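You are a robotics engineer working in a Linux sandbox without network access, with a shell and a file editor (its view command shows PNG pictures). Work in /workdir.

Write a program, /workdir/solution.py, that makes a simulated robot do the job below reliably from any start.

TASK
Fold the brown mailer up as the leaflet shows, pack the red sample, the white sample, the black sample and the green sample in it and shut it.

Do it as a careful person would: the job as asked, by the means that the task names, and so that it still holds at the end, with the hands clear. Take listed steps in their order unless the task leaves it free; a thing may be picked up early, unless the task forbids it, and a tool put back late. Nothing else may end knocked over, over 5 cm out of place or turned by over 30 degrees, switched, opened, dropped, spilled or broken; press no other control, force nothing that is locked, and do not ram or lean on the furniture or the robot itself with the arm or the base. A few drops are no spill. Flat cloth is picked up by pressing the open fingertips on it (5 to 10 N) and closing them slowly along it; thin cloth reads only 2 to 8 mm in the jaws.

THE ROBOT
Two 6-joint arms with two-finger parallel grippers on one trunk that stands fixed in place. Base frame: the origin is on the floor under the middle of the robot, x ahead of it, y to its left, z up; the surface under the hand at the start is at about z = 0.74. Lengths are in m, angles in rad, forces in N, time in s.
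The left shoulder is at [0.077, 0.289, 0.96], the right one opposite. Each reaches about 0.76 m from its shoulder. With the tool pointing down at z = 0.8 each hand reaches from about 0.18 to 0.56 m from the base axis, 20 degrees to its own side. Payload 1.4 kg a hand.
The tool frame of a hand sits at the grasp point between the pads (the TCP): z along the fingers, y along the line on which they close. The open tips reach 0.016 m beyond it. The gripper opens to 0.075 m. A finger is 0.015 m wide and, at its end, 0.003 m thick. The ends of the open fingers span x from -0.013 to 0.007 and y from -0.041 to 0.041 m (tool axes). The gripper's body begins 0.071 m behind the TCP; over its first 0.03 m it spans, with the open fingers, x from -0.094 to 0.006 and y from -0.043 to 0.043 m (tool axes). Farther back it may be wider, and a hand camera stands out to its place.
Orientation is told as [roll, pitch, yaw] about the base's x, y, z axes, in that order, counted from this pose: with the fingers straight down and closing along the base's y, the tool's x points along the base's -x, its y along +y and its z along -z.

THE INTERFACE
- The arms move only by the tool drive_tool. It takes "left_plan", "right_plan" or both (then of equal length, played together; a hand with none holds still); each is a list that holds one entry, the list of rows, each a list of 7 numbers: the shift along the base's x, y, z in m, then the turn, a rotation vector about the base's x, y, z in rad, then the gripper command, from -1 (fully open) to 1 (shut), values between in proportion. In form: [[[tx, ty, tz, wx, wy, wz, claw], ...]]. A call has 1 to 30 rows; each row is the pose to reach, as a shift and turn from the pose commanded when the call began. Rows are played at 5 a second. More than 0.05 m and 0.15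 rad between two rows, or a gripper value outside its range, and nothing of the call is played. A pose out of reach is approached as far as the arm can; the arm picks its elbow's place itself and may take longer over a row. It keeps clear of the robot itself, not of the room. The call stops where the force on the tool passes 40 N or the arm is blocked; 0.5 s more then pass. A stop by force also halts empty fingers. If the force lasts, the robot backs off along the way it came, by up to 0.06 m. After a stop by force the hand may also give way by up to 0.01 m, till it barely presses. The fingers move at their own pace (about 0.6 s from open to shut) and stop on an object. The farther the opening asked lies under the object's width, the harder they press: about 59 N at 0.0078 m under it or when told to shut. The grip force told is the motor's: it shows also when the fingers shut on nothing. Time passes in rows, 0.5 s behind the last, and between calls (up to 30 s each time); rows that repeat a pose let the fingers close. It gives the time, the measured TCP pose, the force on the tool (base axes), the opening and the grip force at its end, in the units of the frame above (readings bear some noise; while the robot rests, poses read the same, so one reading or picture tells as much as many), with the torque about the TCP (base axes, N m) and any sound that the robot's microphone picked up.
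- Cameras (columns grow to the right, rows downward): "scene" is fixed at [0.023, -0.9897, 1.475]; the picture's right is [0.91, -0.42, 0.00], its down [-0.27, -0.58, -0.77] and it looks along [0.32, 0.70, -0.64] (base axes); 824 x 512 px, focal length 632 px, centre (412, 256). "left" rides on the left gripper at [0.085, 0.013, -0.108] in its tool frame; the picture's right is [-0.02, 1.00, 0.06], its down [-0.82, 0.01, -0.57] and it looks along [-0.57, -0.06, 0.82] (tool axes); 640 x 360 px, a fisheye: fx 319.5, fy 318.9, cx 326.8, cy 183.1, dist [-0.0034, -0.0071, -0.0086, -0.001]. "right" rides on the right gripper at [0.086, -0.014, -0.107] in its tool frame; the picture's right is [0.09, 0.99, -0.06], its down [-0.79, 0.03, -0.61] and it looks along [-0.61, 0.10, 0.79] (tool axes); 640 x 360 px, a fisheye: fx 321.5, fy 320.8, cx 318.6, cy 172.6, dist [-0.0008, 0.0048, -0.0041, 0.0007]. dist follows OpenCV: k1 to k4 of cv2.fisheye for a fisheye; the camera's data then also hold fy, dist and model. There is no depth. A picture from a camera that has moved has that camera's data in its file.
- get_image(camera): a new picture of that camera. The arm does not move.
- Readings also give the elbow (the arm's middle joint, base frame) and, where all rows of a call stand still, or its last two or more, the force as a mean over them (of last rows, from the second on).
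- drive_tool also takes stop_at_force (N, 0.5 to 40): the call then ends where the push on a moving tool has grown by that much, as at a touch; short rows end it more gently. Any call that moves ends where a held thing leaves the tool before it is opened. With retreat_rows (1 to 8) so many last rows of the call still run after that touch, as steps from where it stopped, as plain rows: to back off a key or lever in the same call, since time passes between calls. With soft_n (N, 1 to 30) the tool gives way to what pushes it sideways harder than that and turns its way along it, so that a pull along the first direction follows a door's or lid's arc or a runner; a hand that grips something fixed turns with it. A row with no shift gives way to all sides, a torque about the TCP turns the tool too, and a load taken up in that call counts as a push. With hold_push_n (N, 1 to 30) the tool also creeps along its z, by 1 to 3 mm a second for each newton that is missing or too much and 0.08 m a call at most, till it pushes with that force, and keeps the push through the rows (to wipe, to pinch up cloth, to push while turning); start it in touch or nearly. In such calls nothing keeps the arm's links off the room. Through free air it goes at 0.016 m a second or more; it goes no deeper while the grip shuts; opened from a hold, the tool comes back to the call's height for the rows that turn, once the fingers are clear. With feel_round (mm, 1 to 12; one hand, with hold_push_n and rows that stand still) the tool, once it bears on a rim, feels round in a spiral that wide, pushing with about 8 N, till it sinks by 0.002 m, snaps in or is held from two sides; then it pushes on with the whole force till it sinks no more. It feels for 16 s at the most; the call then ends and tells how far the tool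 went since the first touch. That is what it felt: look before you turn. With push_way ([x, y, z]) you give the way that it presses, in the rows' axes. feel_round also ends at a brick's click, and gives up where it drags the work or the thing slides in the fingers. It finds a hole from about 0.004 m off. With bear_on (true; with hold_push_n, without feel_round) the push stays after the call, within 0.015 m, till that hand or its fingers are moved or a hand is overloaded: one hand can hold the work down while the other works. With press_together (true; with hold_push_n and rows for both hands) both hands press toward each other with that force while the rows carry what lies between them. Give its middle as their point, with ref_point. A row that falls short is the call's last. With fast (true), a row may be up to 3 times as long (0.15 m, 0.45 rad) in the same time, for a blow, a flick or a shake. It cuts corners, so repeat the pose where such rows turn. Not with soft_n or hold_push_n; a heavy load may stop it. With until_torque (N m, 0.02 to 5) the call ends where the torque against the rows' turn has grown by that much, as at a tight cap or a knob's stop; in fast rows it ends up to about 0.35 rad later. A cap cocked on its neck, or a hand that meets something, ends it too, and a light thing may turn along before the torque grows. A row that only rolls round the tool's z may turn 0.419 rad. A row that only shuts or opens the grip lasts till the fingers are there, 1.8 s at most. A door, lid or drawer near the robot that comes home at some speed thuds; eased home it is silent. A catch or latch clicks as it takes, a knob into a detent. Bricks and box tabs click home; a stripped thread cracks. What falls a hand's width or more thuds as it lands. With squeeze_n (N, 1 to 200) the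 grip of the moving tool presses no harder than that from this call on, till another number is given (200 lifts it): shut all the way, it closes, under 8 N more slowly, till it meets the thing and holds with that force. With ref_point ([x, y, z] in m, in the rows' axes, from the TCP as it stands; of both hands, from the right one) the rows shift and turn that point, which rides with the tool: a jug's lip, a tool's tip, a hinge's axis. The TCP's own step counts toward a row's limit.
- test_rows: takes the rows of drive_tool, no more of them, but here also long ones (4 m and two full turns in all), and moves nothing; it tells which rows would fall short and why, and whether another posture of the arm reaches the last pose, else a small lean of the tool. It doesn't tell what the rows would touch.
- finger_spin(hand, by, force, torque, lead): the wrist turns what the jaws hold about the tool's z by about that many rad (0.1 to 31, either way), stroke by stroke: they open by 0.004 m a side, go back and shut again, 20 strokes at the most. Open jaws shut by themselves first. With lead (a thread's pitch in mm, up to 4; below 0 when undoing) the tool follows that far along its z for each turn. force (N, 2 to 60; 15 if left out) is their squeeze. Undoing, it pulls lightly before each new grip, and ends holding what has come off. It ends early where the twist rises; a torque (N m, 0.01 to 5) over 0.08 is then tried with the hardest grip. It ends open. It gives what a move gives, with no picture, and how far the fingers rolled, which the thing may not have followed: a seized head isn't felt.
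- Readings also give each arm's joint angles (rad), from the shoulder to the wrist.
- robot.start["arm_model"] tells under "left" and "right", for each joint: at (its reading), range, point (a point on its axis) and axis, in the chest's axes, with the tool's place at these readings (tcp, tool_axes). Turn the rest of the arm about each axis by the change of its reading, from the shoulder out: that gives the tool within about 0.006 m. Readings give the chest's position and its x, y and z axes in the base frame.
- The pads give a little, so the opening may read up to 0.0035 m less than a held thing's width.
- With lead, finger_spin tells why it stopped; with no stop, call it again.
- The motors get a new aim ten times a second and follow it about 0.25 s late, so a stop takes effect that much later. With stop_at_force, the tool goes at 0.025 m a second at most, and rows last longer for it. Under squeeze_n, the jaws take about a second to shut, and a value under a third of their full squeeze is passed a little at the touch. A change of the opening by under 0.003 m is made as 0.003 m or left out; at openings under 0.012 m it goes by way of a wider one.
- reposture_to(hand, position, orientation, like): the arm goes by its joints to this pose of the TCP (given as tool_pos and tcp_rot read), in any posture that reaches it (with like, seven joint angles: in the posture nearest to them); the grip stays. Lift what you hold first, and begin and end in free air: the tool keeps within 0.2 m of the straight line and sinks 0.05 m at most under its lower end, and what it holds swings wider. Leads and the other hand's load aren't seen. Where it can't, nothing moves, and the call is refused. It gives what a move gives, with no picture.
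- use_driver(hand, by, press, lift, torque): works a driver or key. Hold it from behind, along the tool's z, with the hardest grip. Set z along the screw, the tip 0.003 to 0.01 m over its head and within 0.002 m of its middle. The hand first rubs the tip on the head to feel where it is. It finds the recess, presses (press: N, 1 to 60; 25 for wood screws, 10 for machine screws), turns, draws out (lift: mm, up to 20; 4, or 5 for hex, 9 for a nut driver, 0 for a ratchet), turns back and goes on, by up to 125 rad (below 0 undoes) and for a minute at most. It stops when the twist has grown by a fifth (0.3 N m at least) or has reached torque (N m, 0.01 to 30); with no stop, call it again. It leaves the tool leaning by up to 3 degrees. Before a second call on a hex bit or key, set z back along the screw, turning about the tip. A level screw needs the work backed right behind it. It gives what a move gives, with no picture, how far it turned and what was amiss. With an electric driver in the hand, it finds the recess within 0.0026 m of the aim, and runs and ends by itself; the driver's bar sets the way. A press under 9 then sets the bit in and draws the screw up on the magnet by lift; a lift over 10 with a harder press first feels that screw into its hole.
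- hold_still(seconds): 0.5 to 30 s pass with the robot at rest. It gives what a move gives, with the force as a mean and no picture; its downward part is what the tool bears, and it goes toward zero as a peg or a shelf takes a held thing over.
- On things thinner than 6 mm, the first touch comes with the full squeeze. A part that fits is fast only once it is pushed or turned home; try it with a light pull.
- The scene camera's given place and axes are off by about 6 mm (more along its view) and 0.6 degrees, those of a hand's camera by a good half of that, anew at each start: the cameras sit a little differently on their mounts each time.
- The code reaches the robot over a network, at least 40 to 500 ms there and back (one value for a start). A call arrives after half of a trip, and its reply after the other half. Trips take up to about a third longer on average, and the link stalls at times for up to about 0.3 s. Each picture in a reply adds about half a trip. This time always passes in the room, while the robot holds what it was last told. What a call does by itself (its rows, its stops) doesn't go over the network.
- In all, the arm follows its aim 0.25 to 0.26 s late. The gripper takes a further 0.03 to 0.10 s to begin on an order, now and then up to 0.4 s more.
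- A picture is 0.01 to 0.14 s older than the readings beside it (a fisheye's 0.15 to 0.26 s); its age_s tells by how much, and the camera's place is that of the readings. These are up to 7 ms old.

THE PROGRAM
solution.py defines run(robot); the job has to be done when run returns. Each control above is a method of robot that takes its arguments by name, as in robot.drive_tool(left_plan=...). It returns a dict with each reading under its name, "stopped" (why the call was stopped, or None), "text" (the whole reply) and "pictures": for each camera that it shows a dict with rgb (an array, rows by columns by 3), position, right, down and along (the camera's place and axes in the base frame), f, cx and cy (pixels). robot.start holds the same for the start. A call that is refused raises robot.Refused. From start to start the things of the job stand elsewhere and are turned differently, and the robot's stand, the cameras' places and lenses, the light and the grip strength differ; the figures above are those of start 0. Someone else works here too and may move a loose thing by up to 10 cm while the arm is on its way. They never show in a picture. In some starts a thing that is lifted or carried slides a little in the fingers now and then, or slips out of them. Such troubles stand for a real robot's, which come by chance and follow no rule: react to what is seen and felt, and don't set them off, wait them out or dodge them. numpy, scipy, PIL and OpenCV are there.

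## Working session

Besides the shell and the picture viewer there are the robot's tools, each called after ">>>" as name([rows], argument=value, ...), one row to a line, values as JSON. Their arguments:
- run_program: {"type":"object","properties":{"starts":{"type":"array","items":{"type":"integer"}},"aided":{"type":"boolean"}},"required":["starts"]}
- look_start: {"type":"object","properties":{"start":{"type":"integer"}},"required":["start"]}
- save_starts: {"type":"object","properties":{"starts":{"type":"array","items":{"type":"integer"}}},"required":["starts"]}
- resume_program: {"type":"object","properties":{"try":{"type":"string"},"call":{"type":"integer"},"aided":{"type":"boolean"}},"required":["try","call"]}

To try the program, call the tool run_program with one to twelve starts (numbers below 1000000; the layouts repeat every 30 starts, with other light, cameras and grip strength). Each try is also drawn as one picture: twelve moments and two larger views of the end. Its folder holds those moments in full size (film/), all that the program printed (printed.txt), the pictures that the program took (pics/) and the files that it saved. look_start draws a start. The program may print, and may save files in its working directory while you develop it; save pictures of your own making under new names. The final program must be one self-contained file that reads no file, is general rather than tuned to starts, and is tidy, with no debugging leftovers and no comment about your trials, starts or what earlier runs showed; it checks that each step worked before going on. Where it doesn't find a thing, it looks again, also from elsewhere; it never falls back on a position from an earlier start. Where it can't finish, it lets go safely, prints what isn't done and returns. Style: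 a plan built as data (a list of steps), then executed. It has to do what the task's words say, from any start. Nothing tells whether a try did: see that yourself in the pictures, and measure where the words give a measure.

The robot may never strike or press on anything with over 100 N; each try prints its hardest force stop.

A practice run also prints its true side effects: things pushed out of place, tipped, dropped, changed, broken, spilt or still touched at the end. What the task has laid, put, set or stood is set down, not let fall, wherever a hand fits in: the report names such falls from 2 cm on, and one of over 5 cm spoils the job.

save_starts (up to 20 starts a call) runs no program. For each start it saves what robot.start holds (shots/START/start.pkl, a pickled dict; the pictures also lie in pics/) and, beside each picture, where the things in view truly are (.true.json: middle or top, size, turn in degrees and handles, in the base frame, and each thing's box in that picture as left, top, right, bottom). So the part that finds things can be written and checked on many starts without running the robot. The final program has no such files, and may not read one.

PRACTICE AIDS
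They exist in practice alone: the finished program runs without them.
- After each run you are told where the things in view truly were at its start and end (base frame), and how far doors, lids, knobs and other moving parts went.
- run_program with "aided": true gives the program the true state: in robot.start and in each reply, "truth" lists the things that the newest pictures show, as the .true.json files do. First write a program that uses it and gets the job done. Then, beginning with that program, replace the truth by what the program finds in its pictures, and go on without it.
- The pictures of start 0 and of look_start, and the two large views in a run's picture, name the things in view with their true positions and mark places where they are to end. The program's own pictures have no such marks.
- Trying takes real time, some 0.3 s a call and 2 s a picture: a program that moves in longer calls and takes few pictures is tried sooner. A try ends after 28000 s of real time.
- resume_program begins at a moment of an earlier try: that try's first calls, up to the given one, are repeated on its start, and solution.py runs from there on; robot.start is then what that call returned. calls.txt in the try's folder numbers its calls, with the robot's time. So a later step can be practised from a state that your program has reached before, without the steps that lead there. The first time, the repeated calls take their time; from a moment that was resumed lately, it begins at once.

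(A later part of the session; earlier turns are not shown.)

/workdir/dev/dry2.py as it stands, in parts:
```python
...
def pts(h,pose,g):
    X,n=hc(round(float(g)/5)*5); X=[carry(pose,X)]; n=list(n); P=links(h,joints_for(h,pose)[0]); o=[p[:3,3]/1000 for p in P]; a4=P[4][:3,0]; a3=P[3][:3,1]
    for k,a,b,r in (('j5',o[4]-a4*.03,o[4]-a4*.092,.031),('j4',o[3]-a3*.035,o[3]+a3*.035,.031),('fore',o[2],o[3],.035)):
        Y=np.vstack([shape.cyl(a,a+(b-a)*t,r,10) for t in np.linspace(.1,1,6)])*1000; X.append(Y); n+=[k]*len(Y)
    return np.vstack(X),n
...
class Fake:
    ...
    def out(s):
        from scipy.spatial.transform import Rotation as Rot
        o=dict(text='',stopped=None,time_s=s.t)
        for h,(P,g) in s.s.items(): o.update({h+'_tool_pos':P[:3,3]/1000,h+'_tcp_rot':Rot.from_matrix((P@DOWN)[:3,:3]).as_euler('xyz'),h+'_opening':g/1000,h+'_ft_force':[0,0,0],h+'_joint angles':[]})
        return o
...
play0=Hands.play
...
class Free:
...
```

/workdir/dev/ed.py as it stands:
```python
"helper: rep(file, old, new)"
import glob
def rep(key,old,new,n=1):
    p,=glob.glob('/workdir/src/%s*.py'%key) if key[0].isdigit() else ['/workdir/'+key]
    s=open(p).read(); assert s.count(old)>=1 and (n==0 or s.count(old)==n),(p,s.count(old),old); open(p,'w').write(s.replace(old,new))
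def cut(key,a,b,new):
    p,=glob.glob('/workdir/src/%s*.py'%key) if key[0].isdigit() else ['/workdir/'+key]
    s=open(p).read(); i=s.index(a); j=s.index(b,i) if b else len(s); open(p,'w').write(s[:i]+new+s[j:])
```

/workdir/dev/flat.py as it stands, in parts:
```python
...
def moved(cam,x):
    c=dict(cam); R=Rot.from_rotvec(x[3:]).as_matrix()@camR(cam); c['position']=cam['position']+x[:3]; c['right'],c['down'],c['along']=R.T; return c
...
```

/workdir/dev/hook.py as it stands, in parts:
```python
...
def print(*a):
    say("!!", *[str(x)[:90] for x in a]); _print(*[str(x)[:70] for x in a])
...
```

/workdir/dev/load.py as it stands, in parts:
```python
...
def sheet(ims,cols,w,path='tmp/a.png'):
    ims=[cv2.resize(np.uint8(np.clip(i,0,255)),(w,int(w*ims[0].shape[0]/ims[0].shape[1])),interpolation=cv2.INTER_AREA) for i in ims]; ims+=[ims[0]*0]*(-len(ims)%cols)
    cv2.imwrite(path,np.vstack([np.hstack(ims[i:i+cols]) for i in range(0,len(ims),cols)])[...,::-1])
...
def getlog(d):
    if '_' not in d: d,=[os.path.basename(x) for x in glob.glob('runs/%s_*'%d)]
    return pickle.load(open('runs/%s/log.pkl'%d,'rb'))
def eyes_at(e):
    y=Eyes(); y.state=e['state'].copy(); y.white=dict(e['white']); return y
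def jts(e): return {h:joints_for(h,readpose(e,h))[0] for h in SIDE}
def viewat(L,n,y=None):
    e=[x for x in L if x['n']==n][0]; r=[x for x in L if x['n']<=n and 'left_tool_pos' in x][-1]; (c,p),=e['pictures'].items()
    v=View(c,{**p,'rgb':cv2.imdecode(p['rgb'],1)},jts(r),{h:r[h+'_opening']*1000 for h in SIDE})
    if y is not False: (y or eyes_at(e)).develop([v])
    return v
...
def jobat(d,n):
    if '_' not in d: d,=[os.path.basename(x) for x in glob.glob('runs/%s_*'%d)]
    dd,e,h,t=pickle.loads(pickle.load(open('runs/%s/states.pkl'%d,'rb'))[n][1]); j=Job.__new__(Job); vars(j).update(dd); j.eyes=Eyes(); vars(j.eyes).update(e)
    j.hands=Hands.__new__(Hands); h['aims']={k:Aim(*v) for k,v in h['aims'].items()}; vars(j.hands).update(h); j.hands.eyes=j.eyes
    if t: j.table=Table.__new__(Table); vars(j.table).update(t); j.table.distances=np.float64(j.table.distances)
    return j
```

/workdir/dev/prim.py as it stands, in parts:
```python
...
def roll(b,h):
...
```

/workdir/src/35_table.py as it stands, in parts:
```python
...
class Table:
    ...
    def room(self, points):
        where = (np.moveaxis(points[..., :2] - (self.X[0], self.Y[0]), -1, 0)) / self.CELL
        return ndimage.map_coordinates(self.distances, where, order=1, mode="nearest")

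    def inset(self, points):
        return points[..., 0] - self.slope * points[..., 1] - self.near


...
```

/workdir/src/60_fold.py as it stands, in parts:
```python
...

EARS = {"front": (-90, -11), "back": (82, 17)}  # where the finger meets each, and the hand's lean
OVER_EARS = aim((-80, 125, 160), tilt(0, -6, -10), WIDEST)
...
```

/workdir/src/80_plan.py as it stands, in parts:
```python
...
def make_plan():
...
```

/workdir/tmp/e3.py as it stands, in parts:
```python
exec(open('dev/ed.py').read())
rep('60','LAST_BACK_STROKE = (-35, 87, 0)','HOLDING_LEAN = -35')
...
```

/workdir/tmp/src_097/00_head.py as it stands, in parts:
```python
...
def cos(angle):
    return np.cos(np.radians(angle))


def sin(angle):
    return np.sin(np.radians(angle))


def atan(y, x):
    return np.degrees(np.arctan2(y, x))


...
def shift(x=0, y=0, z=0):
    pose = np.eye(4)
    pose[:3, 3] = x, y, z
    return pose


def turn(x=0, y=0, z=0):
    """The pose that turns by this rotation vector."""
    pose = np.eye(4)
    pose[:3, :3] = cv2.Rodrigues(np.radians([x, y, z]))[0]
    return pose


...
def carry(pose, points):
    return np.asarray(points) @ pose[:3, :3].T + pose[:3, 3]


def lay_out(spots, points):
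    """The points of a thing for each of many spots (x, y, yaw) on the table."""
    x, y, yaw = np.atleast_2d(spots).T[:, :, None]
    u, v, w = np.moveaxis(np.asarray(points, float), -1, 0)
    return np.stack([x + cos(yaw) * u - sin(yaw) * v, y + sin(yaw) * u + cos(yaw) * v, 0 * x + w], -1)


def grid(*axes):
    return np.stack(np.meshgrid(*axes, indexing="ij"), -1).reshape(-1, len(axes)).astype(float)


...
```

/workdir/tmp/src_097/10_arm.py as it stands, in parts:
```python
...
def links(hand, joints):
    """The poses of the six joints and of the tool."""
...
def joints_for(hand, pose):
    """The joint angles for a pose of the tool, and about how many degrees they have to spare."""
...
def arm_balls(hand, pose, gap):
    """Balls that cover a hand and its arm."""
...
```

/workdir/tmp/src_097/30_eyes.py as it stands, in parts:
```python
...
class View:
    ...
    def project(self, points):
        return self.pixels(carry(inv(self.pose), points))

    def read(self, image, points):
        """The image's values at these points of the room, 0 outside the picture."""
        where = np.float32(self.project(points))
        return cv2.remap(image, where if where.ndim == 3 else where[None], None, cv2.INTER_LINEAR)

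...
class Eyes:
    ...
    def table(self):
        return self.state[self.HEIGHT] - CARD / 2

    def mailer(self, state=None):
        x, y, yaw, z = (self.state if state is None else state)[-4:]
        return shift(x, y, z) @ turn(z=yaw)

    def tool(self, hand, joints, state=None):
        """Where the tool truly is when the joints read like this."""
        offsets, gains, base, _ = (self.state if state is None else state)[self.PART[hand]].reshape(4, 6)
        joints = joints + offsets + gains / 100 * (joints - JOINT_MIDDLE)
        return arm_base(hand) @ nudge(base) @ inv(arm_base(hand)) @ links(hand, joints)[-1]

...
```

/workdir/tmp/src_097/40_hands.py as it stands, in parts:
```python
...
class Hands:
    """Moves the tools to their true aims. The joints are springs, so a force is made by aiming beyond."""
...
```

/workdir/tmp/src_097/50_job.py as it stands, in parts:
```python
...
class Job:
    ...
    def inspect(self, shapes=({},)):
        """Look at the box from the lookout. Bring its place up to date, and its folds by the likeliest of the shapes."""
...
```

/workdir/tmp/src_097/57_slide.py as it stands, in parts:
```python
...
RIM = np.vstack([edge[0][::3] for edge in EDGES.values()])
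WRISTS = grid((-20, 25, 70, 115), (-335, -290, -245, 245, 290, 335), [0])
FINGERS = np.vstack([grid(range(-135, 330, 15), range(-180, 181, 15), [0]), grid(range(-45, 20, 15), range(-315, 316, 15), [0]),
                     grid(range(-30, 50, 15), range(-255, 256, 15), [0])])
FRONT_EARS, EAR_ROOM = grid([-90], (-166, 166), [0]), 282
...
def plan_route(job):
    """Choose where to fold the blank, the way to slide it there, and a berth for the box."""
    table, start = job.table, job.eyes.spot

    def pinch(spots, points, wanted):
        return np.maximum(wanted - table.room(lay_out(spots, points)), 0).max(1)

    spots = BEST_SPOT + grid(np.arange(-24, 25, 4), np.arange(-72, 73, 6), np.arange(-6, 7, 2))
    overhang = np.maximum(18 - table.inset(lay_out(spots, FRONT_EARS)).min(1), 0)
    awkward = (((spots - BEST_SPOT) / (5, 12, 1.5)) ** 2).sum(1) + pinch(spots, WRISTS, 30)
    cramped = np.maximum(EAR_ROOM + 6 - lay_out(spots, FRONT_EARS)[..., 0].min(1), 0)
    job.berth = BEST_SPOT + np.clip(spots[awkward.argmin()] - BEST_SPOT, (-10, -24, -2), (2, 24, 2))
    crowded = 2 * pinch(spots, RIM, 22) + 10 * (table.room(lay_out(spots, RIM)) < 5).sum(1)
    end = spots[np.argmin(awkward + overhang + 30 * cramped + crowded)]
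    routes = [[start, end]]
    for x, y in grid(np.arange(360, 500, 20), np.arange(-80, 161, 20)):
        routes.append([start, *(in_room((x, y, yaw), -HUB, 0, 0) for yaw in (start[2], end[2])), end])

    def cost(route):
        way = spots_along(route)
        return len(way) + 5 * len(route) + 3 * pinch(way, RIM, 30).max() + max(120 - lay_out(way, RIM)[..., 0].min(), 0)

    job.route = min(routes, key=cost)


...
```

>>> resume_program(try="097_start141", call=354, aided=true)

```text
start 141: the program ran to its end; ended at 759 s after 26 calls; force stops 0; side effects: none; picture: runs/099_start141/film.png
truly, at the start (base frame, m): brown mailer middle [0.388, 0.019, 0.742], turned -107.0 degrees; red sample middle [0.429, 0.331, 0.749], turned -162.0 degrees; brown mailer inside top [0.392, 0.017, 0.743], turned -107.0 degrees; white sample middle [0.278, -0.354, 0.749], turned -44.0 degrees; black sample middle [0.31, -0.26, 0.749], turned 48.0 degrees; green sample middle [0.304, 0.377, 0.749], turned 18.0 degrees; brown mailer right outer wall middle [0.348, -0.11, 0.742], turned to 0.0 degrees (shut 90.0, open 0.0); brown mailer right wall top middle [0.338, -0.144, 0.742], turned to 0.0 degrees (shut 90.0, open 0.0); brown mailer right front ear middle [0.26, -0.076, 0.742], turned to -0.0 degrees (shut 90.0, open 0.0); brown mailer right inner wall middle [0.327, -0.176, 0.742], turned to 0.0 degrees (shut 90.0, open 0.0); brown mailer right back ear middle [0.44, -0.132, 0.742], turned to 0.0 degrees (shut 90.0, open 0.0); brown mailer front wall middle [0.297, 0.047, 0.742], turned to 0.0 degrees (shut 90.0, open 0.0); brown mailer back wall middle [0.48, -0.01, 0.742], turned to -0.0 degrees (shut 90.0, open 0.0); brown mailer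 left front ear middle [0.337, 0.169, 0.742], turned to -0.0 degrees (shut 90.0, open 0.0); brown mailer right lid wing middle [0.536, -0.149, 0.742], turned to 0.0 degrees (shut 90.0, open 0.0); brown mailer left outer wall middle [0.429, 0.147, 0.742], turned to 0.0 degrees (shut 90.0, open 0.0)
truly, at the end (base frame, m): brown mailer middle [0.383, 0.001, 0.742], turned -89.0 degrees; red sample middle [0.418, 0.043, 0.752], turned -90.0 degrees; brown mailer inside top [0.387, 0.001, 0.743], turned -89.0 degrees; white sample middle [0.418, -0.038, 0.752], turned -88.0 degrees; black sample middle [0.367, -0.043, 0.752], turned -89.0 degrees; green sample middle [0.364, 0.044, 0.752], turned 91.0 degrees; brown mailer left lid wing middle [0.422, 0.093, 0.869], turned to 91.7 degrees (shut 90.0, open 0.0); brown mailer right lid wing middle [0.425, -0.09, 0.869], turned to 91.7 degrees (shut 90.0, open 0.0); brown mailer right wall top middle [0.385, -0.099, 0.805], turned to 88.7 degrees (shut 90.0, open 0.0); brown mailer left wall top middle [0.382, 0.101, 0.805], turned to 88.7 degrees (shut 90.0, open 0.0); brown mailer tuck flap middle [0.428, 0.002, 0.95], turned to 43.8 degrees (shut 90.0, open 0.0); brown mailer right outer wall middle [0.385, -0.103, 0.774], turned to 89.6 degrees (shut 90.0, open 0.0); brown mailer left outer wall middle [0.382, 0.105, 0.774], turned to 89.6 degrees (shut 90.0, open 0.0); brown mailer right inner wall middle [0.385, -0.095, 0.774], turned to 90.6 degrees (shut 90.0, open 0.0); brown mailer left inner wall middle [0.382, 0.097, 0.774], turned to 90.7 degrees (shut 90.0, open 0.0); brown mailer lid middle [0.447, 0.002, 0.867], turned to -0.5 degrees (shut 90.0, open 0.0)
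truly, parts that move: brown mailer right outer wall turns from 90 (shut) to 0 (open) degrees: 0 at the start, 0 to 90.3 on the way, 89.6 at the end; brown mailer right wall top turns from 90 (shut) to 0 (open) degrees: 0 at the start, 0 to 97 on the way, 88.7 at the end; brown mailer right front ear turns from 90 (shut) to 0 (open) degrees: -0 at the start, -0 to 90 on the way, 89.6 at the end; brown mailer right inner wall turns from 90 (shut) to 0 (open) degrees: 0 at the start, 0 to 110 on the way, 90.6 at the end; brown mailer right back ear turns from 90 (shut) to 0 (open) degrees: 0 at the start, 0 to 90.5 on the way, 89.6 at the end; brown mailer front wall turns from 90 (shut) to 0 (open) degrees: 0 at the start, 0 to 92.1 on the way, 89.7 at the end; brown mailer back wall turns from 90 (shut) to 0 (open) degrees: -0 at the start, -0 to 90.6 on the way, 90.2 at the end; brown mailer left front ear turns from 90 (shut) to 0 (open) degrees: -0 at the start, -0 to 95.2 on the way, 89.6 at the end
The mailer is folded, packed and shut.
```

```bash
cd /workdir && cat runs/099_start141/out.txt; dev/tr 099_start141 355 390 | cut -c1-150
```

```text
   #362 the right forearm leant on something, up to 7 N
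#380 758s 18 fold the wings and the f | [384   0   1 743] err[ 1.4 -0.8 -0.3  1. ] TK44 lW92 lfe90 lO90 lT89 lI91 rW92 rfe90 rO90 rT89 rI91
!! The mailer is folded, packed and shut.
real 151s cpu 2s

357 _thaw L -67,126,168 g75 R -69,-125,170 g75  |
358 visit L -6,120,196 g75 R -7,-120,196 g75  |
359 crease_li L 64,75,133 g60  | lbe90 B89
360 crease_li L 64,75,133 g2  |
361 crease_li L 65,75,131 g2 F-2,0,9  |
362 fold_wing R 96,-135,136 g16  | rbe90
363 fold_wing R 70,-123,127 g74  | M(384,2,742,-1,0) red(419,43,753,-92,0) whi(417,-38,753,-90,0) bla(365,-41,753,-91,0) gre(364,46,753,89,0) rW42
364 fold_wing L 64,76,131 g2 F2,-1,6 R 53,-60,128 g23  | M(387,1,742,0,0) red(420,43,753,-90,0) whi(421,-38,753,-88,0) bla(370,-43,753,-89,0) gre(366,
365 fold_wing R 60,-59,128 g6 F-4,-4,0  | M(386,3,742,0,0) rW172
366 fold_wing R 53,-125,130 g75  | rW92
367 crease_li R 64,-50,213 g2  |
368 crease_li L 64,76,131 g2 F-1,1,7 R 37,-51,189 g2  | TK83
369 crease_li R 46,-52,206 g2 F5,1,0  | TK44
370 crease_li L 65,101,134 g50 R 46,-53,204 g2 F1,0,5  |
371 fold_wing L 90,136,130 g16  |
372 fold_wing L 72,125,128 g75 R 41,-51,204 g2 F0,0,5  | M(382,2,742,2,0) red(415,44,753,-88,0) whi(417,-36,753,-87,0) bla(367,-43,753,-88,0) gre(360,
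373 fold_wing L 51,60,129 g23  | red(417,44,753,-89,0) gre(363,45,753,91,0)
374 fold_wing L 58,58,129 g7 F-2,4,1 R 44,-53,204 g2 F2,-1,5  | whi(418,-38,752,-88,0)
375 fold_wing L 52,126,130 g75  |
376 crease_li L -26,118,198 g75 R -25,-119,198 g75  |
377 visit L -71,124,172 g75 R -71,-124,171 g75  | lW92
```

```bash
cd /workdir && dev/tr 098_start141 122 143 | grep fold_ear | cut -c1-200; python - <<'E'
exec(open('dev/load.py').read())
a,b,c=np.array([[445.5,-229.6,743],[545.9,-637.3,743],[593.3,-193.1,1001.2]]); u=(b-a)/norm(b-a); w=(c-a)/norm(c-a); nn=np.cross(u,w); nn*=np.sign(nn[2]); B=np.array([u,w,nn])
for d,ns in (('098_start141',(123,124,139,140)),('097_start141',(120,136,359,375,391,407,423)),('099_start141',(362,363,365)),('084_start51',(110,372)),('074_start21',(128,)),('090_start111',(117,133))):
    L=getlog(d)
    for e in L:
        if e['n'] in ns:
            y=eyes_at(e); q=jts(e)['right']; T=y.tool('right',q); P=links('right',joints_for('right',T)[0])
            print(d,e['n'],'leant' in e['text'],bool(e['stopped']),'knuckle',B@(P[4][:3,3]-a),'motor end',B@(carry(P[4],(-92,0,0))-a),'heel',B@(carry(T,(-94,0,-75))-a),'cyl',B@(carry(T,(-44,0,-120))-a))
E
```

```text
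122 fold_ear R 82,-146,33 g0 F-6,-8,2  | rbe35
123 fold_ear R 83,-167,19 g0  | rbe14
124 fold_ear L -7,29,7 g0 R 84,-162,8 g0 stopped in row 3 (right hand): the arm was blocked; the commanded pose |
139 fold_ear L -1,28,1 g0 F-2,0,24 R 82,-137,37 g0 F-4,-6,3  | rbe58
140 fold_ear L -1,28,1 g0 F-2,4,26 R 81,-173,11 g0 F-4,1,1  | rbe28
141 fold_ear R 80,-91,76 g0  | rbe91
098_start141 123 False False knuckle [ 45.8 131.1  80.6] motor end [ 60.5 206.5  29.9] heel [  2.8 136.  -14.4] cyl [ 16.9 114.8  47.9]
098_start141 124 True True knuckle [ 41.3 123.6  73.5] motor end [ 54.9 199.6  23.5] heel [ -0.5 127.6 -22.1] cyl [ 12.7 107.   40.6]
098_start141 139 False False knuckle [-144.7  232.8   33.3] motor end [-167.   272.5  -46.6] heel [-106.4  183.4  -50.4] cyl [-132.8  193.7   10.6]
098_start141 140 False False knuckle [ 46.7 127.9  75.2] motor end [ 61.7 201.6  22.2] heel [  4.9 129.1 -20.5] cyl [ 18.1 110.4  42.8]
097_start141 120 True True knuckle [ 38.1 152.   68.2] motor end [ 51.3 219.4   7. ] heel [  0.7 138.6 -28.4] cyl [ 11.6 129.1  37.3]
097_start141 136 False False knuckle [ 52.6 131.2  64.7] motor end [ 68.9 198.8   4.6] heel [ 10.  123.9 -30.4] cyl [ 23.1 111.4  34.4]
097_start141 359 True True knuckle [ 70.  262.5 107.7] motor end [ 89.5 312.   32.7] heel [ 33.7 184.2  49. ] cyl [ 35.5 241.2  84.7]
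097_start141 375 True True knuckle [ 75.3 250.1  90.8] motor end [ 95.5 299.7  16. ] heel [ 40.3 172.7  30.1] cyl [ 41.1 228.7  67.3]
097_start141 391 True True knuckle [ 75.9 249.2  90.1] motor end [ 96.2 295.8  13.5] heel [ 39.9 169.8  32.6] cyl [ 41.4 227.3  67.6]
097_start141 407 True True knuckle [ 75.1 243.8  86.1] motor end [ 95.2 290.2   9.3] heel [ 39.4 164.   28.9] cyl [ 40.6 221.6  63.7]
097_start141 423 True False knuckle [ 80.9 214.5  68.1] motor end [102.2 258.8  -9.6] heel [ 46.9 133.9  11.1] cyl [ 47.  191.5  45.8]
099_start141 362 True False knuckle [ 77.7 203.9  96.7] motor end [ 99.7 250.8  20.7] heel [ 44.8 124.5  37.2] cyl [ 44.2 181.4  73.1]
099_start141 363 False False knuckle [ 64.9 178.6 106.2] motor end [ 85.2 224.8  29.3] heel [26.6 99.3 49.9] cyl [ 29.7 157.3  84. ]
099_start141 365 False False knuckle [ 10.  158.5  89.9] motor end [ 17.7 222.1  23.8] heel [-41.7  87.1  33.9] cyl [-29.  142.5  69.9]
084_start51 110 True False knuckle [ 50.5 135.6  63. ] motor end [ 66.2 203.6   2.9] heel [  6.9 128.9 -31.7] cyl [ 20.8 115.9  32.8]
084_start51 372 True False knuckle [ 88.8 212.4  77.5] motor end [112.  258.4   1.2] heel [ 55.4 132.7  18.7] cyl [ 55.3 190.1  53.8]
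074_start21 128 True False knuckle [ 49.9 131.6  68.1] motor end [ 65.8 200.    8.8] heel [  7.5 124.9 -27.1] cyl [ 20.5 112.   37.6]
090_start111 117 True True knuckle [-17.5 200.6  68.5] motor end [-16.2 259.8  -1.9] heel [-26.2 160.5 -27.5] cyl [-29.9 166.2  39.4]
090_start111 133 True False knuckle [ 49.1 133.1  68.4] motor end [ 64.8 202.    9.5] heel [  6.3 127.2 -26.7] cyl [ 19.6 113.7  37.9]
```

```bash
cd /workdir && python - <<'E'
exec(open('dev/load.py').read())
d='097_start141'; L=getlog(d); j=jobat(d,85)
C=np.array([[445.5,-229.6,743],[545.9,-637.3,743],[693.8,-600.8,1001.2],[593.3,-193.1,1001.2]])
ims=[]; N=[e['n'] for e in L if 'scene' in e['pictures'] and e['call']=='get_image']; print(N)
for n in [min(N,key=lambda k:abs(k-m)) for m in (118,146,354,457)]:
    v=viewat(L,n,j.eyes); im=v.rgb.copy()
    for a,b in zip(C,np.roll(C,1,0)):
        for p in v.project(np.linspace(a,b,30)): cv2.circle(im,np.int32(np.clip(p,-9999,9999)).tolist(),2,(255,0,0),-1)
    ims.append(im)
sheet(ims,2,700)
E
```

```text
[6, 46, 53, 60, 67, 89, 95, 101, 107, 112, 118, 130, 134, 140, 146, 187, 200, 208, 223, 237, 263, 277, 303, 317, 332, 346, 354, 370, 386, 402, 418, 441, 457]
```

View /workdir/tmp/a.png

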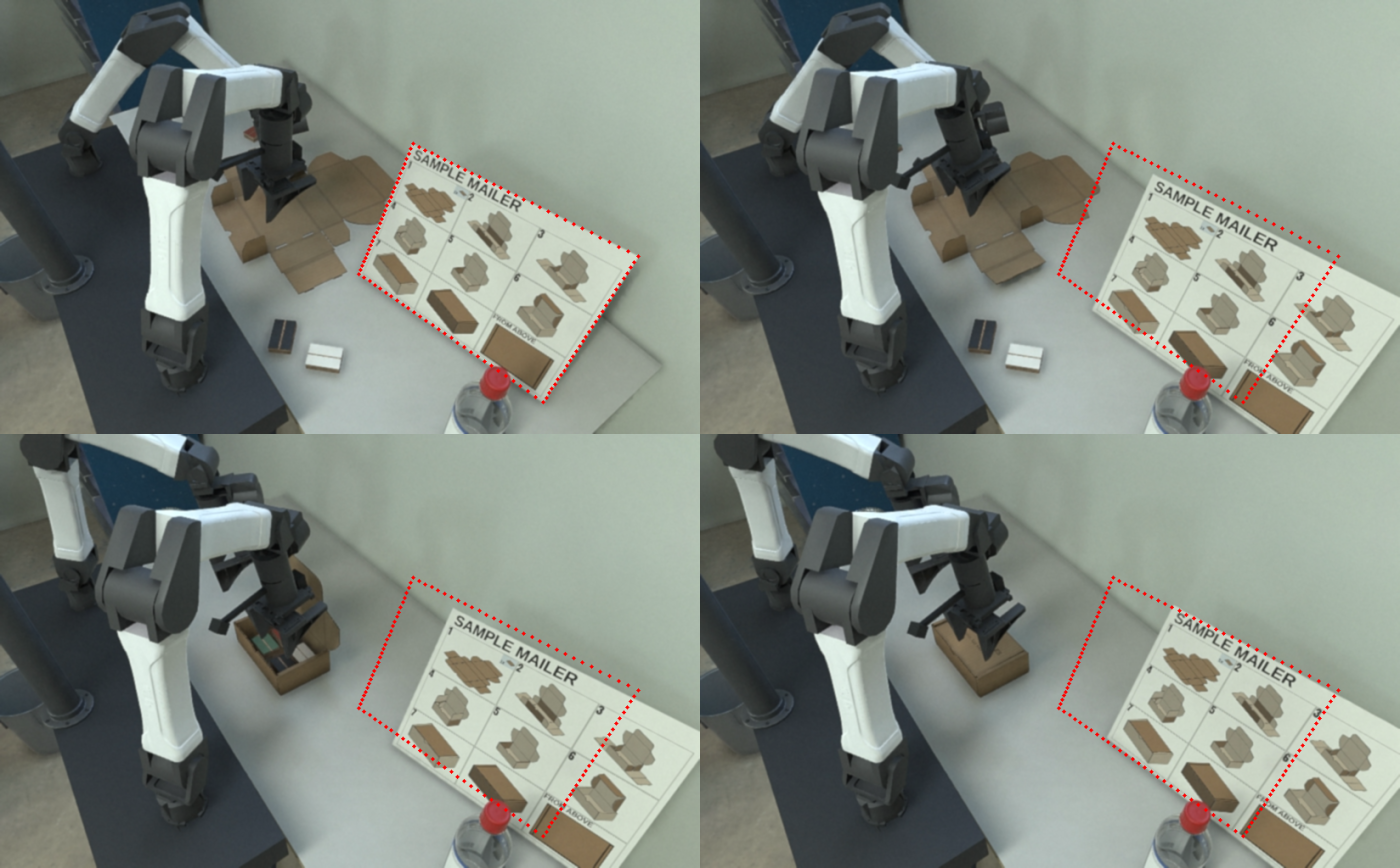

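```bash
cd /workdir && cat > dev/moved.py <<'E'
"moved.py RUN...: clusters of features that shifted between the first and the last scene picture"
import sys,glob,os,cv2,json,numpy as np
S=cv2.SIFT_create(contrastThreshold=0.02)
for r in sys.argv[1:]:
    for d in sorted(glob.glob(f'/workdir/runs/{r}_*'),key=lambda d:int(d.split('start')[1])):
        P=sorted(glob.glob(d+'/pics/*_scene.png'))
        if len(P)<2: print(d,'no pictures'); continue
        (k0,f0),(k1,f1)=(S.detectAndCompute(cv2.resize(cv2.imread(p,0),None,fx=2,fy=2),None) for p in (P[0],P[-1]))
        M=[a for a,b in cv2.BFMatcher().knnMatch(f0,f1,2) if a.distance<.7*b.distance]
        a=np.array([k0[m.queryIdx].pt for m in M])/2; b=np.array([k1[m.trainIdx].pt for m in M])/2; v=b-a; mv=np.linalg.norm(v,axis=1)>1.2
        o=''
        if mv.sum()>8:
            H,inl=cv2.findHomography(a[mv],b[mv],cv2.RANSAC,1.0)
            if H is not None and inl.sum()>=12: k=inl.ravel()>0; o='MOVED %d features at %s by %s px (max %.0f)'%(k.sum(),a[mv][k].mean(0).round(),np.median(v[mv][k],0).round(),np.linalg.norm(v[mv][k],axis=1).max())
        print(os.path.basename(d),int(d.split('start')[1])%30,os.path.basename(P[-1]),'still',(~mv).sum(),o)
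E
python dev/moved.py 092 094 097
```

```text
092_start112 22 381_scene.png still 1036 
092_start113 23 380_scene.png still 1735 
092_start114 24 411_scene.png still 1262 
092_start115 25 339_scene.png still 838 MOVED 12 features at [179. 240.] by [-2.  2.] px (max 29)
092_start116 26 310_scene.png still 695 
092_start117 27 382_scene.png still 2071 MOVED 15 features at [348. 171.] by [-5. 18.] px (max 35)
092_start118 28 412_scene.png still 1515 
092_start119 29 431_scene.png still 3682 MOVED 15 features at [ 72. 111.] by [-1. -2.] px (max 28)
092_start120 0 364_scene.png still 1345 
092_start121 1 412_scene.png still 1003 MOVED 12 features at [236. 313.] by [ 2. -1.] px (max 6)
092_start122 2 394_scene.png still 1680 
092_start123 3 333_scene.png still 2669 MOVED 23 features at [193. 214.] by [ 1. -2.] px (max 8)
094_start124 4 393_scene.png still 919 MOVED 12 features at [367. 309.] by [22. 38.] px (max 50)
094_start125 5 370_scene.png still 1301 MOVED 25 features at [460. 321.] by [ 2. -1.] px (max 12)
094_start126 6 398_scene.png still 1482 
094_start127 7 414_scene.png still 1098 MOVED 17 features at [131. 198.] by [-5.  4.] px (max 16)
094_start128 8 393_scene.png still 1375 MOVED 12 features at [290. 215.] by [-4.  4.] px (max 31)
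094_start129 9 286_scene.png still 2297 MOVED 14 features at [388. 360.] by [15. 12.] px (max 42)
094_start130 10 361_scene.png still 1684 
094_start131 11 392_scene.png still 926 MOVED 14 features at [212. 220.] by [-9.  6.] px (max 28)
094_start132 12 463_scene.png still 965 
094_start133 13 365_scene.png still 2892 
094_start134 14 479_scene.png still 211 MOVED 281 features at [555.  84.] by [-1. -2.] px (max 4)
094_start135 15 219_scene.png still 626 MOVED 484 features at [687. 273.] by [10. -0.] px (max 17)
097_start136 16 412_scene.png still 2050 
097_start137 17 371_scene.png still 1600 MOVED 14 features at [520. 210.] by [15.  5.] px (max 35)
097_start138 18 419_scene.png still 3404 MOVED 15 features at [391. 168.] by [-50.  -3.] px (max 80)
097_start139 19 429_scene.png still 2379 MOVED 20 features at [221. 242.] by [ 0. -2.] px (max 9)
097_start140 20 397_scene.png still 2944 
097_start141 21 490_scene.png still 182 MOVED 338 features at [559. 283.] by [77. 44.] px (max 115)
097_start142 22 378_scene.png still 1225 MOVED 12 features at [215. 239.] by [-6.  3.] px (max 10)
097_start143 23 370_scene.png still 1837 
097_start144 24 381_scene.png still 1143 
097_start145 25 380_scene.png still 1140 MOVED 13 features at [278. 246.] by [-7.  5.] px (max 39)
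097_start146 26 372_scene.png still 1209 MOVED 13 features at [316. 197.] by [5. 1.] px (max 10)
097_start147 27 429_scene.png still 1105 
```

```bash
cd /workdir && python dev/moved.py 098 099; cat > tmp/l4.py <<'E'
exec(open('dev/load.py').read())
from scipy.optimize import least_squares
S=cv2.SIFT_create(contrastThreshold=0.015)
def grey(v): return cv2.resize(cv2.cvtColor(np.uint8(np.clip(v.rgb,0,255)),cv2.COLOR_RGB2GRAY),None,fx=2,fy=2,interpolation=cv2.INTER_CUBIC)
def frame(p):
    u=np.array([cos(p[2]),sin(p[2]),0]); return np.r_[p[:2],p[3]],u,np.cross((0,0,1),u)*sin(30.5)+(0,0,cos(30.5))
def load(d):
    St=pickle.load(open(f'runs/{d}/states.pkl','rb')); n=min(k for k,v in St.items() if v[0]>=1); j=jobat(d,n); L=getlog(d)
    return j,[viewat(L,e['n'],j.eyes) for e in L if e['n']<=21 and e['call']=='get_image']
j,V=load('097_start141'); UV=grid(np.arange(4,420,6),np.arange(4,297,6))
def tex(v,p,uv=UV):
    a,u,w=frame(p); X=a+uv[:,:1]*u+uv[:,1:]*w; return v.read(v.g,X)[0],v.read(v.clear,X)[0]>.99
def prep(V,s):
    for v in V: g=np.log(v.rgb[...,2]); v.g=cv2.GaussianBlur(g,(0,0),s)-cv2.GaussianBlur(g,(0,0),20)
sc=[v for v in V if v.camera=='scene'][0]; REF={}
for s in (5,1.5): prep([sc],s); REF[s]=tex(sc,[445.5,-229.6,atan(-407.7,100.4),743])[0]
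def score(V,p,s,k=1):
    t=0
    for v in V:
        x,m=tex(v,p,UV[::k])
        if m.mean()>.25: a,b=x[m]-x[m].mean(),REF[s][::k][m]-REF[s][::k][m].mean(); t+=m.mean()*a@b/(norm(a)*norm(b)+.3)
    return t
from scipy.optimize import minimize
from multiprocessing import Pool
def one(d):
    j,V=load(d); prep(V,5); z=j.eyes.table; W=[v for v in V if v.camera=='scene']+V[:2]
    G=[(x,y,a,z) for x in range(380,720,20) for y in range(-420,900,20) for a in range(-150,-29,15)]
    s=np.array([score(W,p,5,23) for p in G]); best=None
    for i in np.argsort(-s)[:6]:
        r=minimize(lambda p:-score(V,[*p,z],5,7),G[i][:3],method='Nelder-Mead',options=dict(xatol=1,fatol=1e-2,initial_simplex=np.array(G[i][:3])+np.vstack([np.zeros(3),np.diag([10,10,6])])))
        if best is None or r.fun<best.fun: best=r
    prep(V,1.5); r=minimize(lambda p:-score(V,[*p,z],1.5),best.x,method='Nelder-Mead',options=dict(xatol=.5,fatol=1e-2,initial_simplex=best.x+np.vstack([np.zeros(3),np.diag([3,3,1])])))
    return d,r.x,-r.fun
D={int(d.split('start')[1])%30:os.path.basename(d) for d in sorted(glob.glob('runs/09[247]_*'))}; B={}
cv2.setNumThreads(0)
for k in sorted(D):
    d,p,s=one(D[k]); B[k]=d,p,s; a,u,w=frame([*p,0]); print(k,d,p,'other end',(a+420*u)[:2],'%.1f'%s,flush=True)
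pickle.dump(B,open('tmp/boards.pkl','wb'))
E
time python tmp/l4.py
```

```text
098_start141 21 173_scene.png still 403 MOVED 332 features at [563. 285.] by [41. 45.] px (max 85)
099_start141 21 429_scene.png still 253 MOVED 436 features at [619. 336.] by [ 8. -2.] px (max 11)
0 092_start120 [ 523.  -359.2  -97.1] other end [ 471.4 -776. ] 1.9
1 092_start121 [ 579.4 -108.6  -87.9] other end [ 594.7 -528.3] 1.8
2 092_start122 [623.2 -67.9 -83.1] other end [ 673.9 -484.8] 2.3
3 092_start123 [ 627.5 -191.3  -94.1] other end [ 597.8 -610.2] 1.7
4 094_start124 [ 520.3 -126.1  -83.7] other end [ 566.2 -543.6] 2.8
5 094_start125 [ 630.1 -187.2  -96.4] other end [ 583.1 -604.6] 1.6
6 094_start126 [ 545.1 -317.1  -96.4] other end [ 498.5 -734.5] 1.8
7 094_start127 [ 584.6 -191.5  -87.8] other end [ 600.8 -611.2] 1.8
8 094_start128 [ 548.4 -216.1  -96.5] other end [ 501.  -633.5] 1.7
9 094_start129 [ 556.4 -159.1  -77.4] other end [ 647.7 -569. ] 1.6
10 094_start130 [ 663.  -213.1  -83.9] other end [ 707.5 -630.7] 1.9
11 094_start131 [ 664.5 -262.8  -94.3] other end [ 632.8 -681.6] 2.2
12 094_start132 [ 560.2 -166.   -86. ] other end [ 589.6 -584.9] 2.4
13 094_start133 [ 639.2 -247.   -95.1] other end [ 602.1 -665.3] 1.8
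14 094_start134 [ 518.3 -167.5  -96.2] other end [ 473. -585.] 2.5
15 094_start135 [ 490.7 -214.2  -90.7] other end [ 485.4 -634.2] 2.1
16 097_start136 [675.9 -15.  -83.8] other end [ 721.6 -432.5] 1.9
17 097_start137 [ 686.9 -199.5  -89. ] other end [ 694.3 -619.4] 1.7
18 097_start138 [ 572.1 -288.7  -88. ] other end [ 586.5 -708.5] 1.6
19 097_start139 [ 552.8 -322.9  -84.2] other end [ 595.5 -740.7] 1.9
20 097_start140 [ 565.7 -280.3  -90.8] other end [ 559.7 -700.2] 1.9
21 097_start141 [ 443.4 -232.5  -75.9] other end [ 545.9 -639.8] 2.1
22 097_start142 [ 674.4 -100.2  -87.6] other end [ 692.1 -519.9] 1.7
23 097_start143 [ 546.9 -301.9 -101. ] other end [ 466.9 -714.2] 1.8
24 097_start144 [632.9 -89.1 -83.8] other end [ 678.3 -506.6] 1.5
25 097_start145 [ 627.6 -103.   -82.9] other end [ 679.5 -519.8] 1.8
26 097_start146 [ 650.1 -172.4  -88.3] other end [ 662.9 -592.2] 1.9
27 097_start147 [ 605.4 -131.9  -87.1] other end [ 626.3 -551.3] 1.9
28 092_start118 [ 604.8 -107.9  -88.9] other end [ 613.  -527.8] 2.3
29 092_start119 [ 506.8 -287.5  -92.5] other end [ 488.5 -707.1] 1.7
real	2m31.557s
user	2m30.303s
sys	0m1.278s
```

```bash
cd /workdir && cat > dev/board.py <<'E'
"clearance of the right arm from the leaflet's stand in each layout (tmp/boards.pkl)"
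import sys; ARG=sys.argv[1:]; sys.argv=sys.argv[:1]
exec(open('/workdir/dev/dry2.py').read())
REC={}
def play(self,rows):
    if 'right' in rows[0]:
        f=[x for x in inspect.stack(0) if '/src/' in x.filename and x.filename.split('/')[-1][:2] not in('40','50')]
        if f: REC.setdefault((STAGE,'%s:%d'%(f[0].function,f[0].lineno)),[]).extend((inv(self.eyes.mailer())@r['right'].pose,r['right'].gap) for r in rows)
    return play0(self,rows)
Hands.play=play
f=Fake(); j=Job(f); j.eyes.state[-4:]=388,0,0,742; j.eyes.fit=lambda *a,**k:1; j.table=Free(); j.route=[j.eyes.spot]; j.berth=j.eyes.spot
for i,st in enumerate(make_plan()):
    STAGE=i>12
    if 3<=i<=11 or i>=18: st.act(j,*st.arguments); st.check and st.check(j,*st.arguments)
def depth(X,p,z):
    u=np.array([cos(p[2]),sin(p[2]),0]); w=np.cross((0,0,1),u)*sin(30.5)+(0,0,cos(30.5)); n=np.cross(u,w); X=X-(*p[:2],z)
    D=np.c_[-X@u,X@n,X[:,2]-256]; return np.where((D<0).all(1),D.max(1),norm(np.maximum(D,0),axis=1))
for k,(d,p,s) in pickle.load(open('tmp/boards.pkl','rb')).items():
    if (ARG and str(k) not in ARG) or p[0]>600: continue
    St=pickle.load(open(f'runs/{d}/states.pkl','rb')); J=jobat(d,min(n for n,v in St.items() if v[0]>=1))
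    T=J.table; free=T.distances>0; T.distances=5*(ndimage.distance_transform_edt(free)-ndimage.distance_transform_edt(~free)); plan_route(J); z=J.eyes.table; out=[]
    for (stage,name),rows in REC.items():
        sp=J.berth if stage else J.route[-1]; M=shift(*sp[:2],z+1.5)@turn(z=sp[2]); best=(99,)
        for i,(P,g) in enumerate(rows):
            if depth(arm_balls('right',M@P,g)[:,:3],p,z).min()<55:
                X,n=pts('right',M@P,g); dd=depth(X,p,z); best=min(best,(round(dd.min()),'%d/%d'%(i,len(rows)),n[dd.argmin()]))
        if best[0]<4: out.append('%s %d %s %s'%(name,*best))
    print(k,p,J.route[-1],J.berth,'; '.join(out),flush=True)
E
time python dev/board.py
```

```text
0 [ 523.  -359.2  -97.1] [390.   6.   0.] [390.   6.   0.] 
1 [ 579.4 -108.6  -87.9] [390.  60.   4.] [390.   0.   0.] 
4 [ 520.3 -126.1  -83.7] [378.  60.   0.] [386.   0.  -2.] 
6 [ 545.1 -317.1  -96.4] [390.   0.   0.] [390.   0.   0.] 
7 [ 584.6 -191.5  -87.8] [390.   0.   0.] [390.   0.   0.] 
8 [ 548.4 -216.1  -96.5] [390.   0.   0.] [390.   0.   0.] 
9 [ 556.4 -159.1  -77.4] [390.  24.   2.] [390.   0.   0.] 
12 [ 560.2 -166.   -86. ] [390.  18.   0.] [390.   0.   0.] 
14 [ 518.3 -167.5  -96.2] [386.  30.  -2.] [380.  -6.  -2.] fold_ear:50 2 26/52 rail
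15 [ 490.7 -214.2  -90.7] [378.   0.   0.] [380.   0.  -2.] fold_ear:48 -12 81/82 rail; fold_ear:50 -17 26/52 rail
18 [ 572.1 -288.7  -88. ] [390.   0.   0.] [390.   0.   0.] 
19 [ 552.8 -322.9  -84.2] [390.   0.   0.] [390.   0.   0.] 
20 [ 565.7 -280.3  -90.8] [390.   0.   0.] [390.   0.   0.] 
21 [ 443.4 -232.5  -75.9] [390.  24.  -4.] [386.  18.  -2.] fold_ear:48 -39 81/82 rail; fold_ear:50 -41 26/52 rail; fold_wing:35 3 6/7 rail; fold_wing:36 -1 3/4 f5+1
23 [ 546.9 -301.9 -101. ] [390.   0.   0.] [390.   0.   0.] 
29 [ 506.8 -287.5  -92.5] [390. -12.  -4.] [382. -12.  -2.] 
real	0m12.167s
user	0m11.973s
sys	0m0.323s
```

```bash
cd /workdir && python - <<'E'
exec(open('dev/ed.py').read())
rep('57','''WRISTS = grid((-20, 25, 70, 115), (-335, -290, -245, 245, 290, 335), [0])''','''WRISTS = grid((-20, 25, 70, 115), (-335, -290, -245, 245, 290, 335), [0])
HEELS = grid([140], (-280, 280), [0])  # of the hands, as they reach under the back ears''')
rep('57','''crowded = 2 * pinch(spots, RIM, 22) + 10 * (table.room(lay_out(spots, RIM)) < 5).sum(1)''','''crowded = 2 * pinch(spots, RIM, 22) + 10 * (table.room(lay_out(spots, RIM)) < 5).sum(1) + pinch(spots, HEELS, 10)''')
rep('60','(82, 17)','(82, 20)')
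E
python dev/board.py; python dev/dry2.py 383,0,0 378,-30,-4 380,30,5 390,66,-4 390,60,4 steps=3-11 | grep -v LID
```

```text
0 [ 523.  -359.2  -97.1] [390.   6.   0.] [390.   6.   0.] 
1 [ 579.4 -108.6  -87.9] [390.  60.   4.] [390.   0.   0.] 
4 [ 520.3 -126.1  -83.7] [378.  60.   0.] [386.   0.  -2.] 
6 [ 545.1 -317.1  -96.4] [390.   0.   0.] [390.   0.   0.] 
7 [ 584.6 -191.5  -87.8] [390.   0.   0.] [390.   0.   0.] 
8 [ 548.4 -216.1  -96.5] [390.   0.   0.] [390.   0.   0.] 
9 [ 556.4 -159.1  -77.4] [390.  24.   2.] [390.   0.   0.] 
12 [ 560.2 -166.   -86. ] [390.  18.   0.] [390.   0.   0.] 
14 [ 518.3 -167.5  -96.2] [390.  42.  -4.] [380.  -6.  -2.] 
15 [ 490.7 -214.2  -90.7] [378.   0.   0.] [380.   0.  -2.] fold_ear:48 -7 81/82 rail; fold_ear:50 -12 26/52 rail
18 [ 572.1 -288.7  -88. ] [390.   0.   0.] [390.   0.   0.] 
19 [ 552.8 -322.9  -84.2] [390.   0.   0.] [390.   0.   0.] 
20 [ 565.7 -280.3  -90.8] [390.   0.   0.] [390.   0.   0.] 
21 [ 443.4 -232.5  -75.9] [394.  60.   4.] [386.  18.  -2.] fold_ear:48 -34 81/82 j5; fold_ear:50 -37 26/52 j5; fold_wing:35 3 6/7 rail; fold_wing:36 -1 3/4 f5+1
23 [ 546.9 -301.9 -101. ] [390.   0.   0.] [390.   0.   0.] 
29 [ 506.8 -287.5  -92.5] [386.  24.  -2.] [382. -12.  -2.] 
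== 383,0,0 272s 81 calls
== 378,-30,-4 273s 81 calls
== 380,30,5 272s 81 calls
== 390,66,-4 272s 81 calls
  LIMIT fold_ear:48 -6 30 right [33 82 13 88 14 39]
== 390,60,4 283s 84 calls
  LIMIT fold_ear:48 -7 30 right [33 83 14 86 14 31]
```

```bash
cd /workdir && sed -e 's/^for k,(d,p,s) in pickle.*/for k,(d,p,s) in []:/' dev/board.py > tmp/l5.py && cat >> tmp/l5.py <<'E'
B=pickle.load(open('tmp/boards.pkl','rb'))
for k in (21,15):
    d,p,s=B[k]; St=pickle.load(open(f'runs/{d}/states.pkl','rb')); J=jobat(d,min(n for n,v in St.items() if v[0]>=1)); z=J.eyes.table
    T=J.table; free=T.distances>0; T.distances=5*(ndimage.distance_transform_edt(free)-ndimage.distance_transform_edt(~free))
    for sp in ((378,0,0),(378,30,0),(378,60,0),(386,60,-2),(390,60,-4),(378,72,0),(390,24,-4),(394,60,4)):
        M=shift(*sp[:2],z+1.5)@turn(z=sp[2]); out=[]
        for (stage,name),rows in REC.items():
            if stage: continue
            best=(99,)
            for i,(P,g) in enumerate(rows):
                if depth(arm_balls('right',M@P,g)[:,:3],p,z).min()<55:
                    X,n=pts('right',M@P,g); dd=depth(X,p,z); best=min(best,(round(dd.min()),'%d/%d'%(i,len(rows)),n[dd.argmin()],str(np.int32(carry(inv(M),X[dd.argmin()])))))
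            if best[0]<4: out.append('%s %d %s %s %s'%(name,*best))
        sp=np.array(sp,float); print(k,sp,'W%d H%d R%d I%d'%(T.room(lay_out(sp,WRISTS)).min(),T.room(lay_out(sp,HEELS)).min(),T.room(lay_out(sp,RIM)).min(),T.inset(lay_out(sp,FRONT_EARS)).min()),out)
E
python tmp/l5.py
```

```text
21 [378.   0.   0.] W-39 H-54 R9 I112 ['fold_ear:48 -37 81/82 rail [ 162 -266   69]', 'fold_ear:50 -45 27/52 rail [ 163 -255   62]']
21 [378.  30.   0.] W-43 H-29 R25 I112 ['fold_ear:48 -34 81/82 rail [ 158 -276   79]', 'fold_ear:50 -33 26/52 rail [ 160 -273   71]']
21 [378.  60.   0.] W-39 H-16 R50 I112 ['fold_ear:48 -9 81/82 j5 [ 173 -278  163]', 'fold_ear:50 -13 27/52 j5 [ 176 -283  159]']
21 [386.  60.  -2.] W-34 H-18 R48 I114 ['fold_ear:48 -12 81/82 rail [ 158 -276   79]', 'fold_ear:50 -11 26/52 j5 [ 173 -272  159]']
21 [390.  60.  -4.] W-28 H-24 R49 I113 ['fold_ear:48 -16 81/82 rail [ 158 -276   79]', 'fold_ear:50 -13 26/52 rail [ 160 -273   71]']
21 [378.  72.   0.] W-43 H-7 R60 I112 ['fold_ear:48 -8 81/82 j5 [ 175 -295  166]', 'fold_ear:50 -14 26/52 j5 [ 176 -291  160]']
21 [390.  24.  -4.] W-31 H-46 R21 I112 ['fold_ear:48 -34 81/82 rail [ 162 -266   69]', 'fold_ear:50 -39 26/52 rail [ 163 -264   63]']
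21 [394.  60.   4.] W-36 H19 R43 I118 ['fold_ear:48 -34 81/82 j5 [ 176 -303  159]', 'fold_ear:50 -37 26/52 j5 [ 174 -314  163]']
15 [378.   0.   0.] W0 H-27 R18 I150 ['fold_ear:48 -7 81/82 rail [ 162 -266   69]', 'fold_ear:50 -12 26/52 rail [ 163 -263   62]']
15 [378.  30.   0.] W0 H-27 R18 I150 ['fold_ear:48 -7 81/82 rail [ 162 -266   69]', 'fold_ear:50 -12 26/52 rail [ 163 -263   62]']
15 [378.  60.   0.] W0 H-18 R18 I151 ['fold_ear:48 1 81/82 rail [ 158 -276   79]', 'fold_ear:50 2 26/52 rail [ 154 -273   69]']
15 [386.  60.  -2.] W3 H-23 R8 I153 ['fold_ear:48 -2 81/82 rail [ 160 -271   74]', 'fold_ear:50 -2 26/52 rail [ 160 -273   71]']
15 [390.  60.  -4.] W10 H-20 R0 I152 ['fold_ear:48 0 81/82 rail [ 162 -266   69]', 'fold_ear:50 -2 26/52 rail [ 161 -267   66]']
15 [378.  72.   0.] W0 H-7 R18 I151 []
15 [390.  24.  -4.] W7 H-20 R0 I151 ['fold_ear:48 -1 81/82 rail [ 162 -266   69]', 'fold_ear:50 -6 26/52 rail [ 163 -263   62]']
15 [394.  60.   4.] W-41 H11 R-5 I160 ['fold_ear:48 -6 81/82 j5 [ 176 -303  159]', 'fold_ear:50 -10 26/52 j5 [ 178 -298  152]']
```

```bash
cd /workdir && python - <<'E'
exec(open('dev/ed.py').read())
rep('57','HEELS = grid([140], (-280, 280), [0])','HEELS = grid((70, 105, 140), (-280, 280), [0])')
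E
python dev/board.py
```

```text
0 [ 523.  -359.2  -97.1] [390.   6.   0.] [390.   6.   0.] 
1 [ 579.4 -108.6  -87.9] [390.  60.   4.] [390.   0.   0.] 
4 [ 520.3 -126.1  -83.7] [378.  60.   0.] [386.   0.  -2.] 
6 [ 545.1 -317.1  -96.4] [390.   0.   0.] [390.   0.   0.] 
7 [ 584.6 -191.5  -87.8] [390.   0.   0.] [390.   0.   0.] 
8 [ 548.4 -216.1  -96.5] [390.   0.   0.] [390.   0.   0.] 
9 [ 556.4 -159.1  -77.4] [390.  24.   2.] [390.   0.   0.] 
12 [ 560.2 -166.   -86. ] [390.  18.   0.] [390.   0.   0.] 
14 [ 518.3 -167.5  -96.2] [390.  42.  -4.] [380.  -6.  -2.] 
15 [ 490.7 -214.2  -90.7] [378.   0.   0.] [380.   0.  -2.] fold_ear:48 -7 81/82 rail; fold_ear:50 -12 26/52 rail
18 [ 572.1 -288.7  -88. ] [390.   0.   0.] [390.   0.   0.] 
19 [ 552.8 -322.9  -84.2] [390.   0.   0.] [390.   0.   0.] 
20 [ 565.7 -280.3  -90.8] [390.   0.   0.] [390.   0.   0.] 
21 [ 443.4 -232.5  -75.9] [390.  72.   2.] [386.  18.  -2.] fold_ear:48 -20 81/82 j5; fold_ear:50 -24 26/52 j5; fold_wing:35 3 6/7 rail; fold_wing:36 -1 3/4 f5+1
23 [ 546.9 -301.9 -101. ] [390.   0.   0.] [390.   0.   0.] 
29 [ 506.8 -287.5  -92.5] [386.  24.  -2.] [382. -12.  -2.] 
```

```bash
cd /workdir && python - <<'E'
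exec(open('dev/ed.py').read())
rep('57','HEELS = grid((70, 105, 140), (-280, 280), [0])','HEELS = grid([90], (-260, 260), [0])')
E
python dev/board.py
```

```text
0 [ 523.  -359.2  -97.1] [390.   6.   0.] [390.   6.   0.] 
1 [ 579.4 -108.6  -87.9] [390.  60.   4.] [390.   0.   0.] 
4 [ 520.3 -126.1  -83.7] [378.  60.   0.] [386.   0.  -2.] 
6 [ 545.1 -317.1  -96.4] [390.   0.   0.] [390.   0.   0.] 
7 [ 584.6 -191.5  -87.8] [390.   0.   0.] [390.   0.   0.] 
8 [ 548.4 -216.1  -96.5] [390.   0.   0.] [390.   0.   0.] 
9 [ 556.4 -159.1  -77.4] [390.  24.   2.] [390.   0.   0.] 
12 [ 560.2 -166.   -86. ] [390.  18.   0.] [390.   0.   0.] 
14 [ 518.3 -167.5  -96.2] [386.  30.  -2.] [380.  -6.  -2.] 
15 [ 490.7 -214.2  -90.7] [378.   0.   0.] [380.   0.  -2.] fold_ear:48 -7 81/82 rail; fold_ear:50 -12 26/52 rail
18 [ 572.1 -288.7  -88. ] [390.   0.   0.] [390.   0.   0.] 
19 [ 552.8 -322.9  -84.2] [390.   0.   0.] [390.   0.   0.] 
20 [ 565.7 -280.3  -90.8] [390.   0.   0.] [390.   0.   0.] 
21 [ 443.4 -232.5  -75.9] [386.  54.  -2.] [386.  18.  -2.] fold_ear:48 -18 81/82 rail; fold_ear:50 -15 26/52 rail; fold_wing:35 3 6/7 rail; fold_wing:36 -1 3/4 f5+1
23 [ 546.9 -301.9 -101. ] [390.   0.   0.] [390.   0.   0.] 
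29 [ 506.8 -287.5  -92.5] [390. -12.  -4.] [382. -12.  -2.] 
```

```bash
cd /workdir && dev/build
```

```text
(no output)
```

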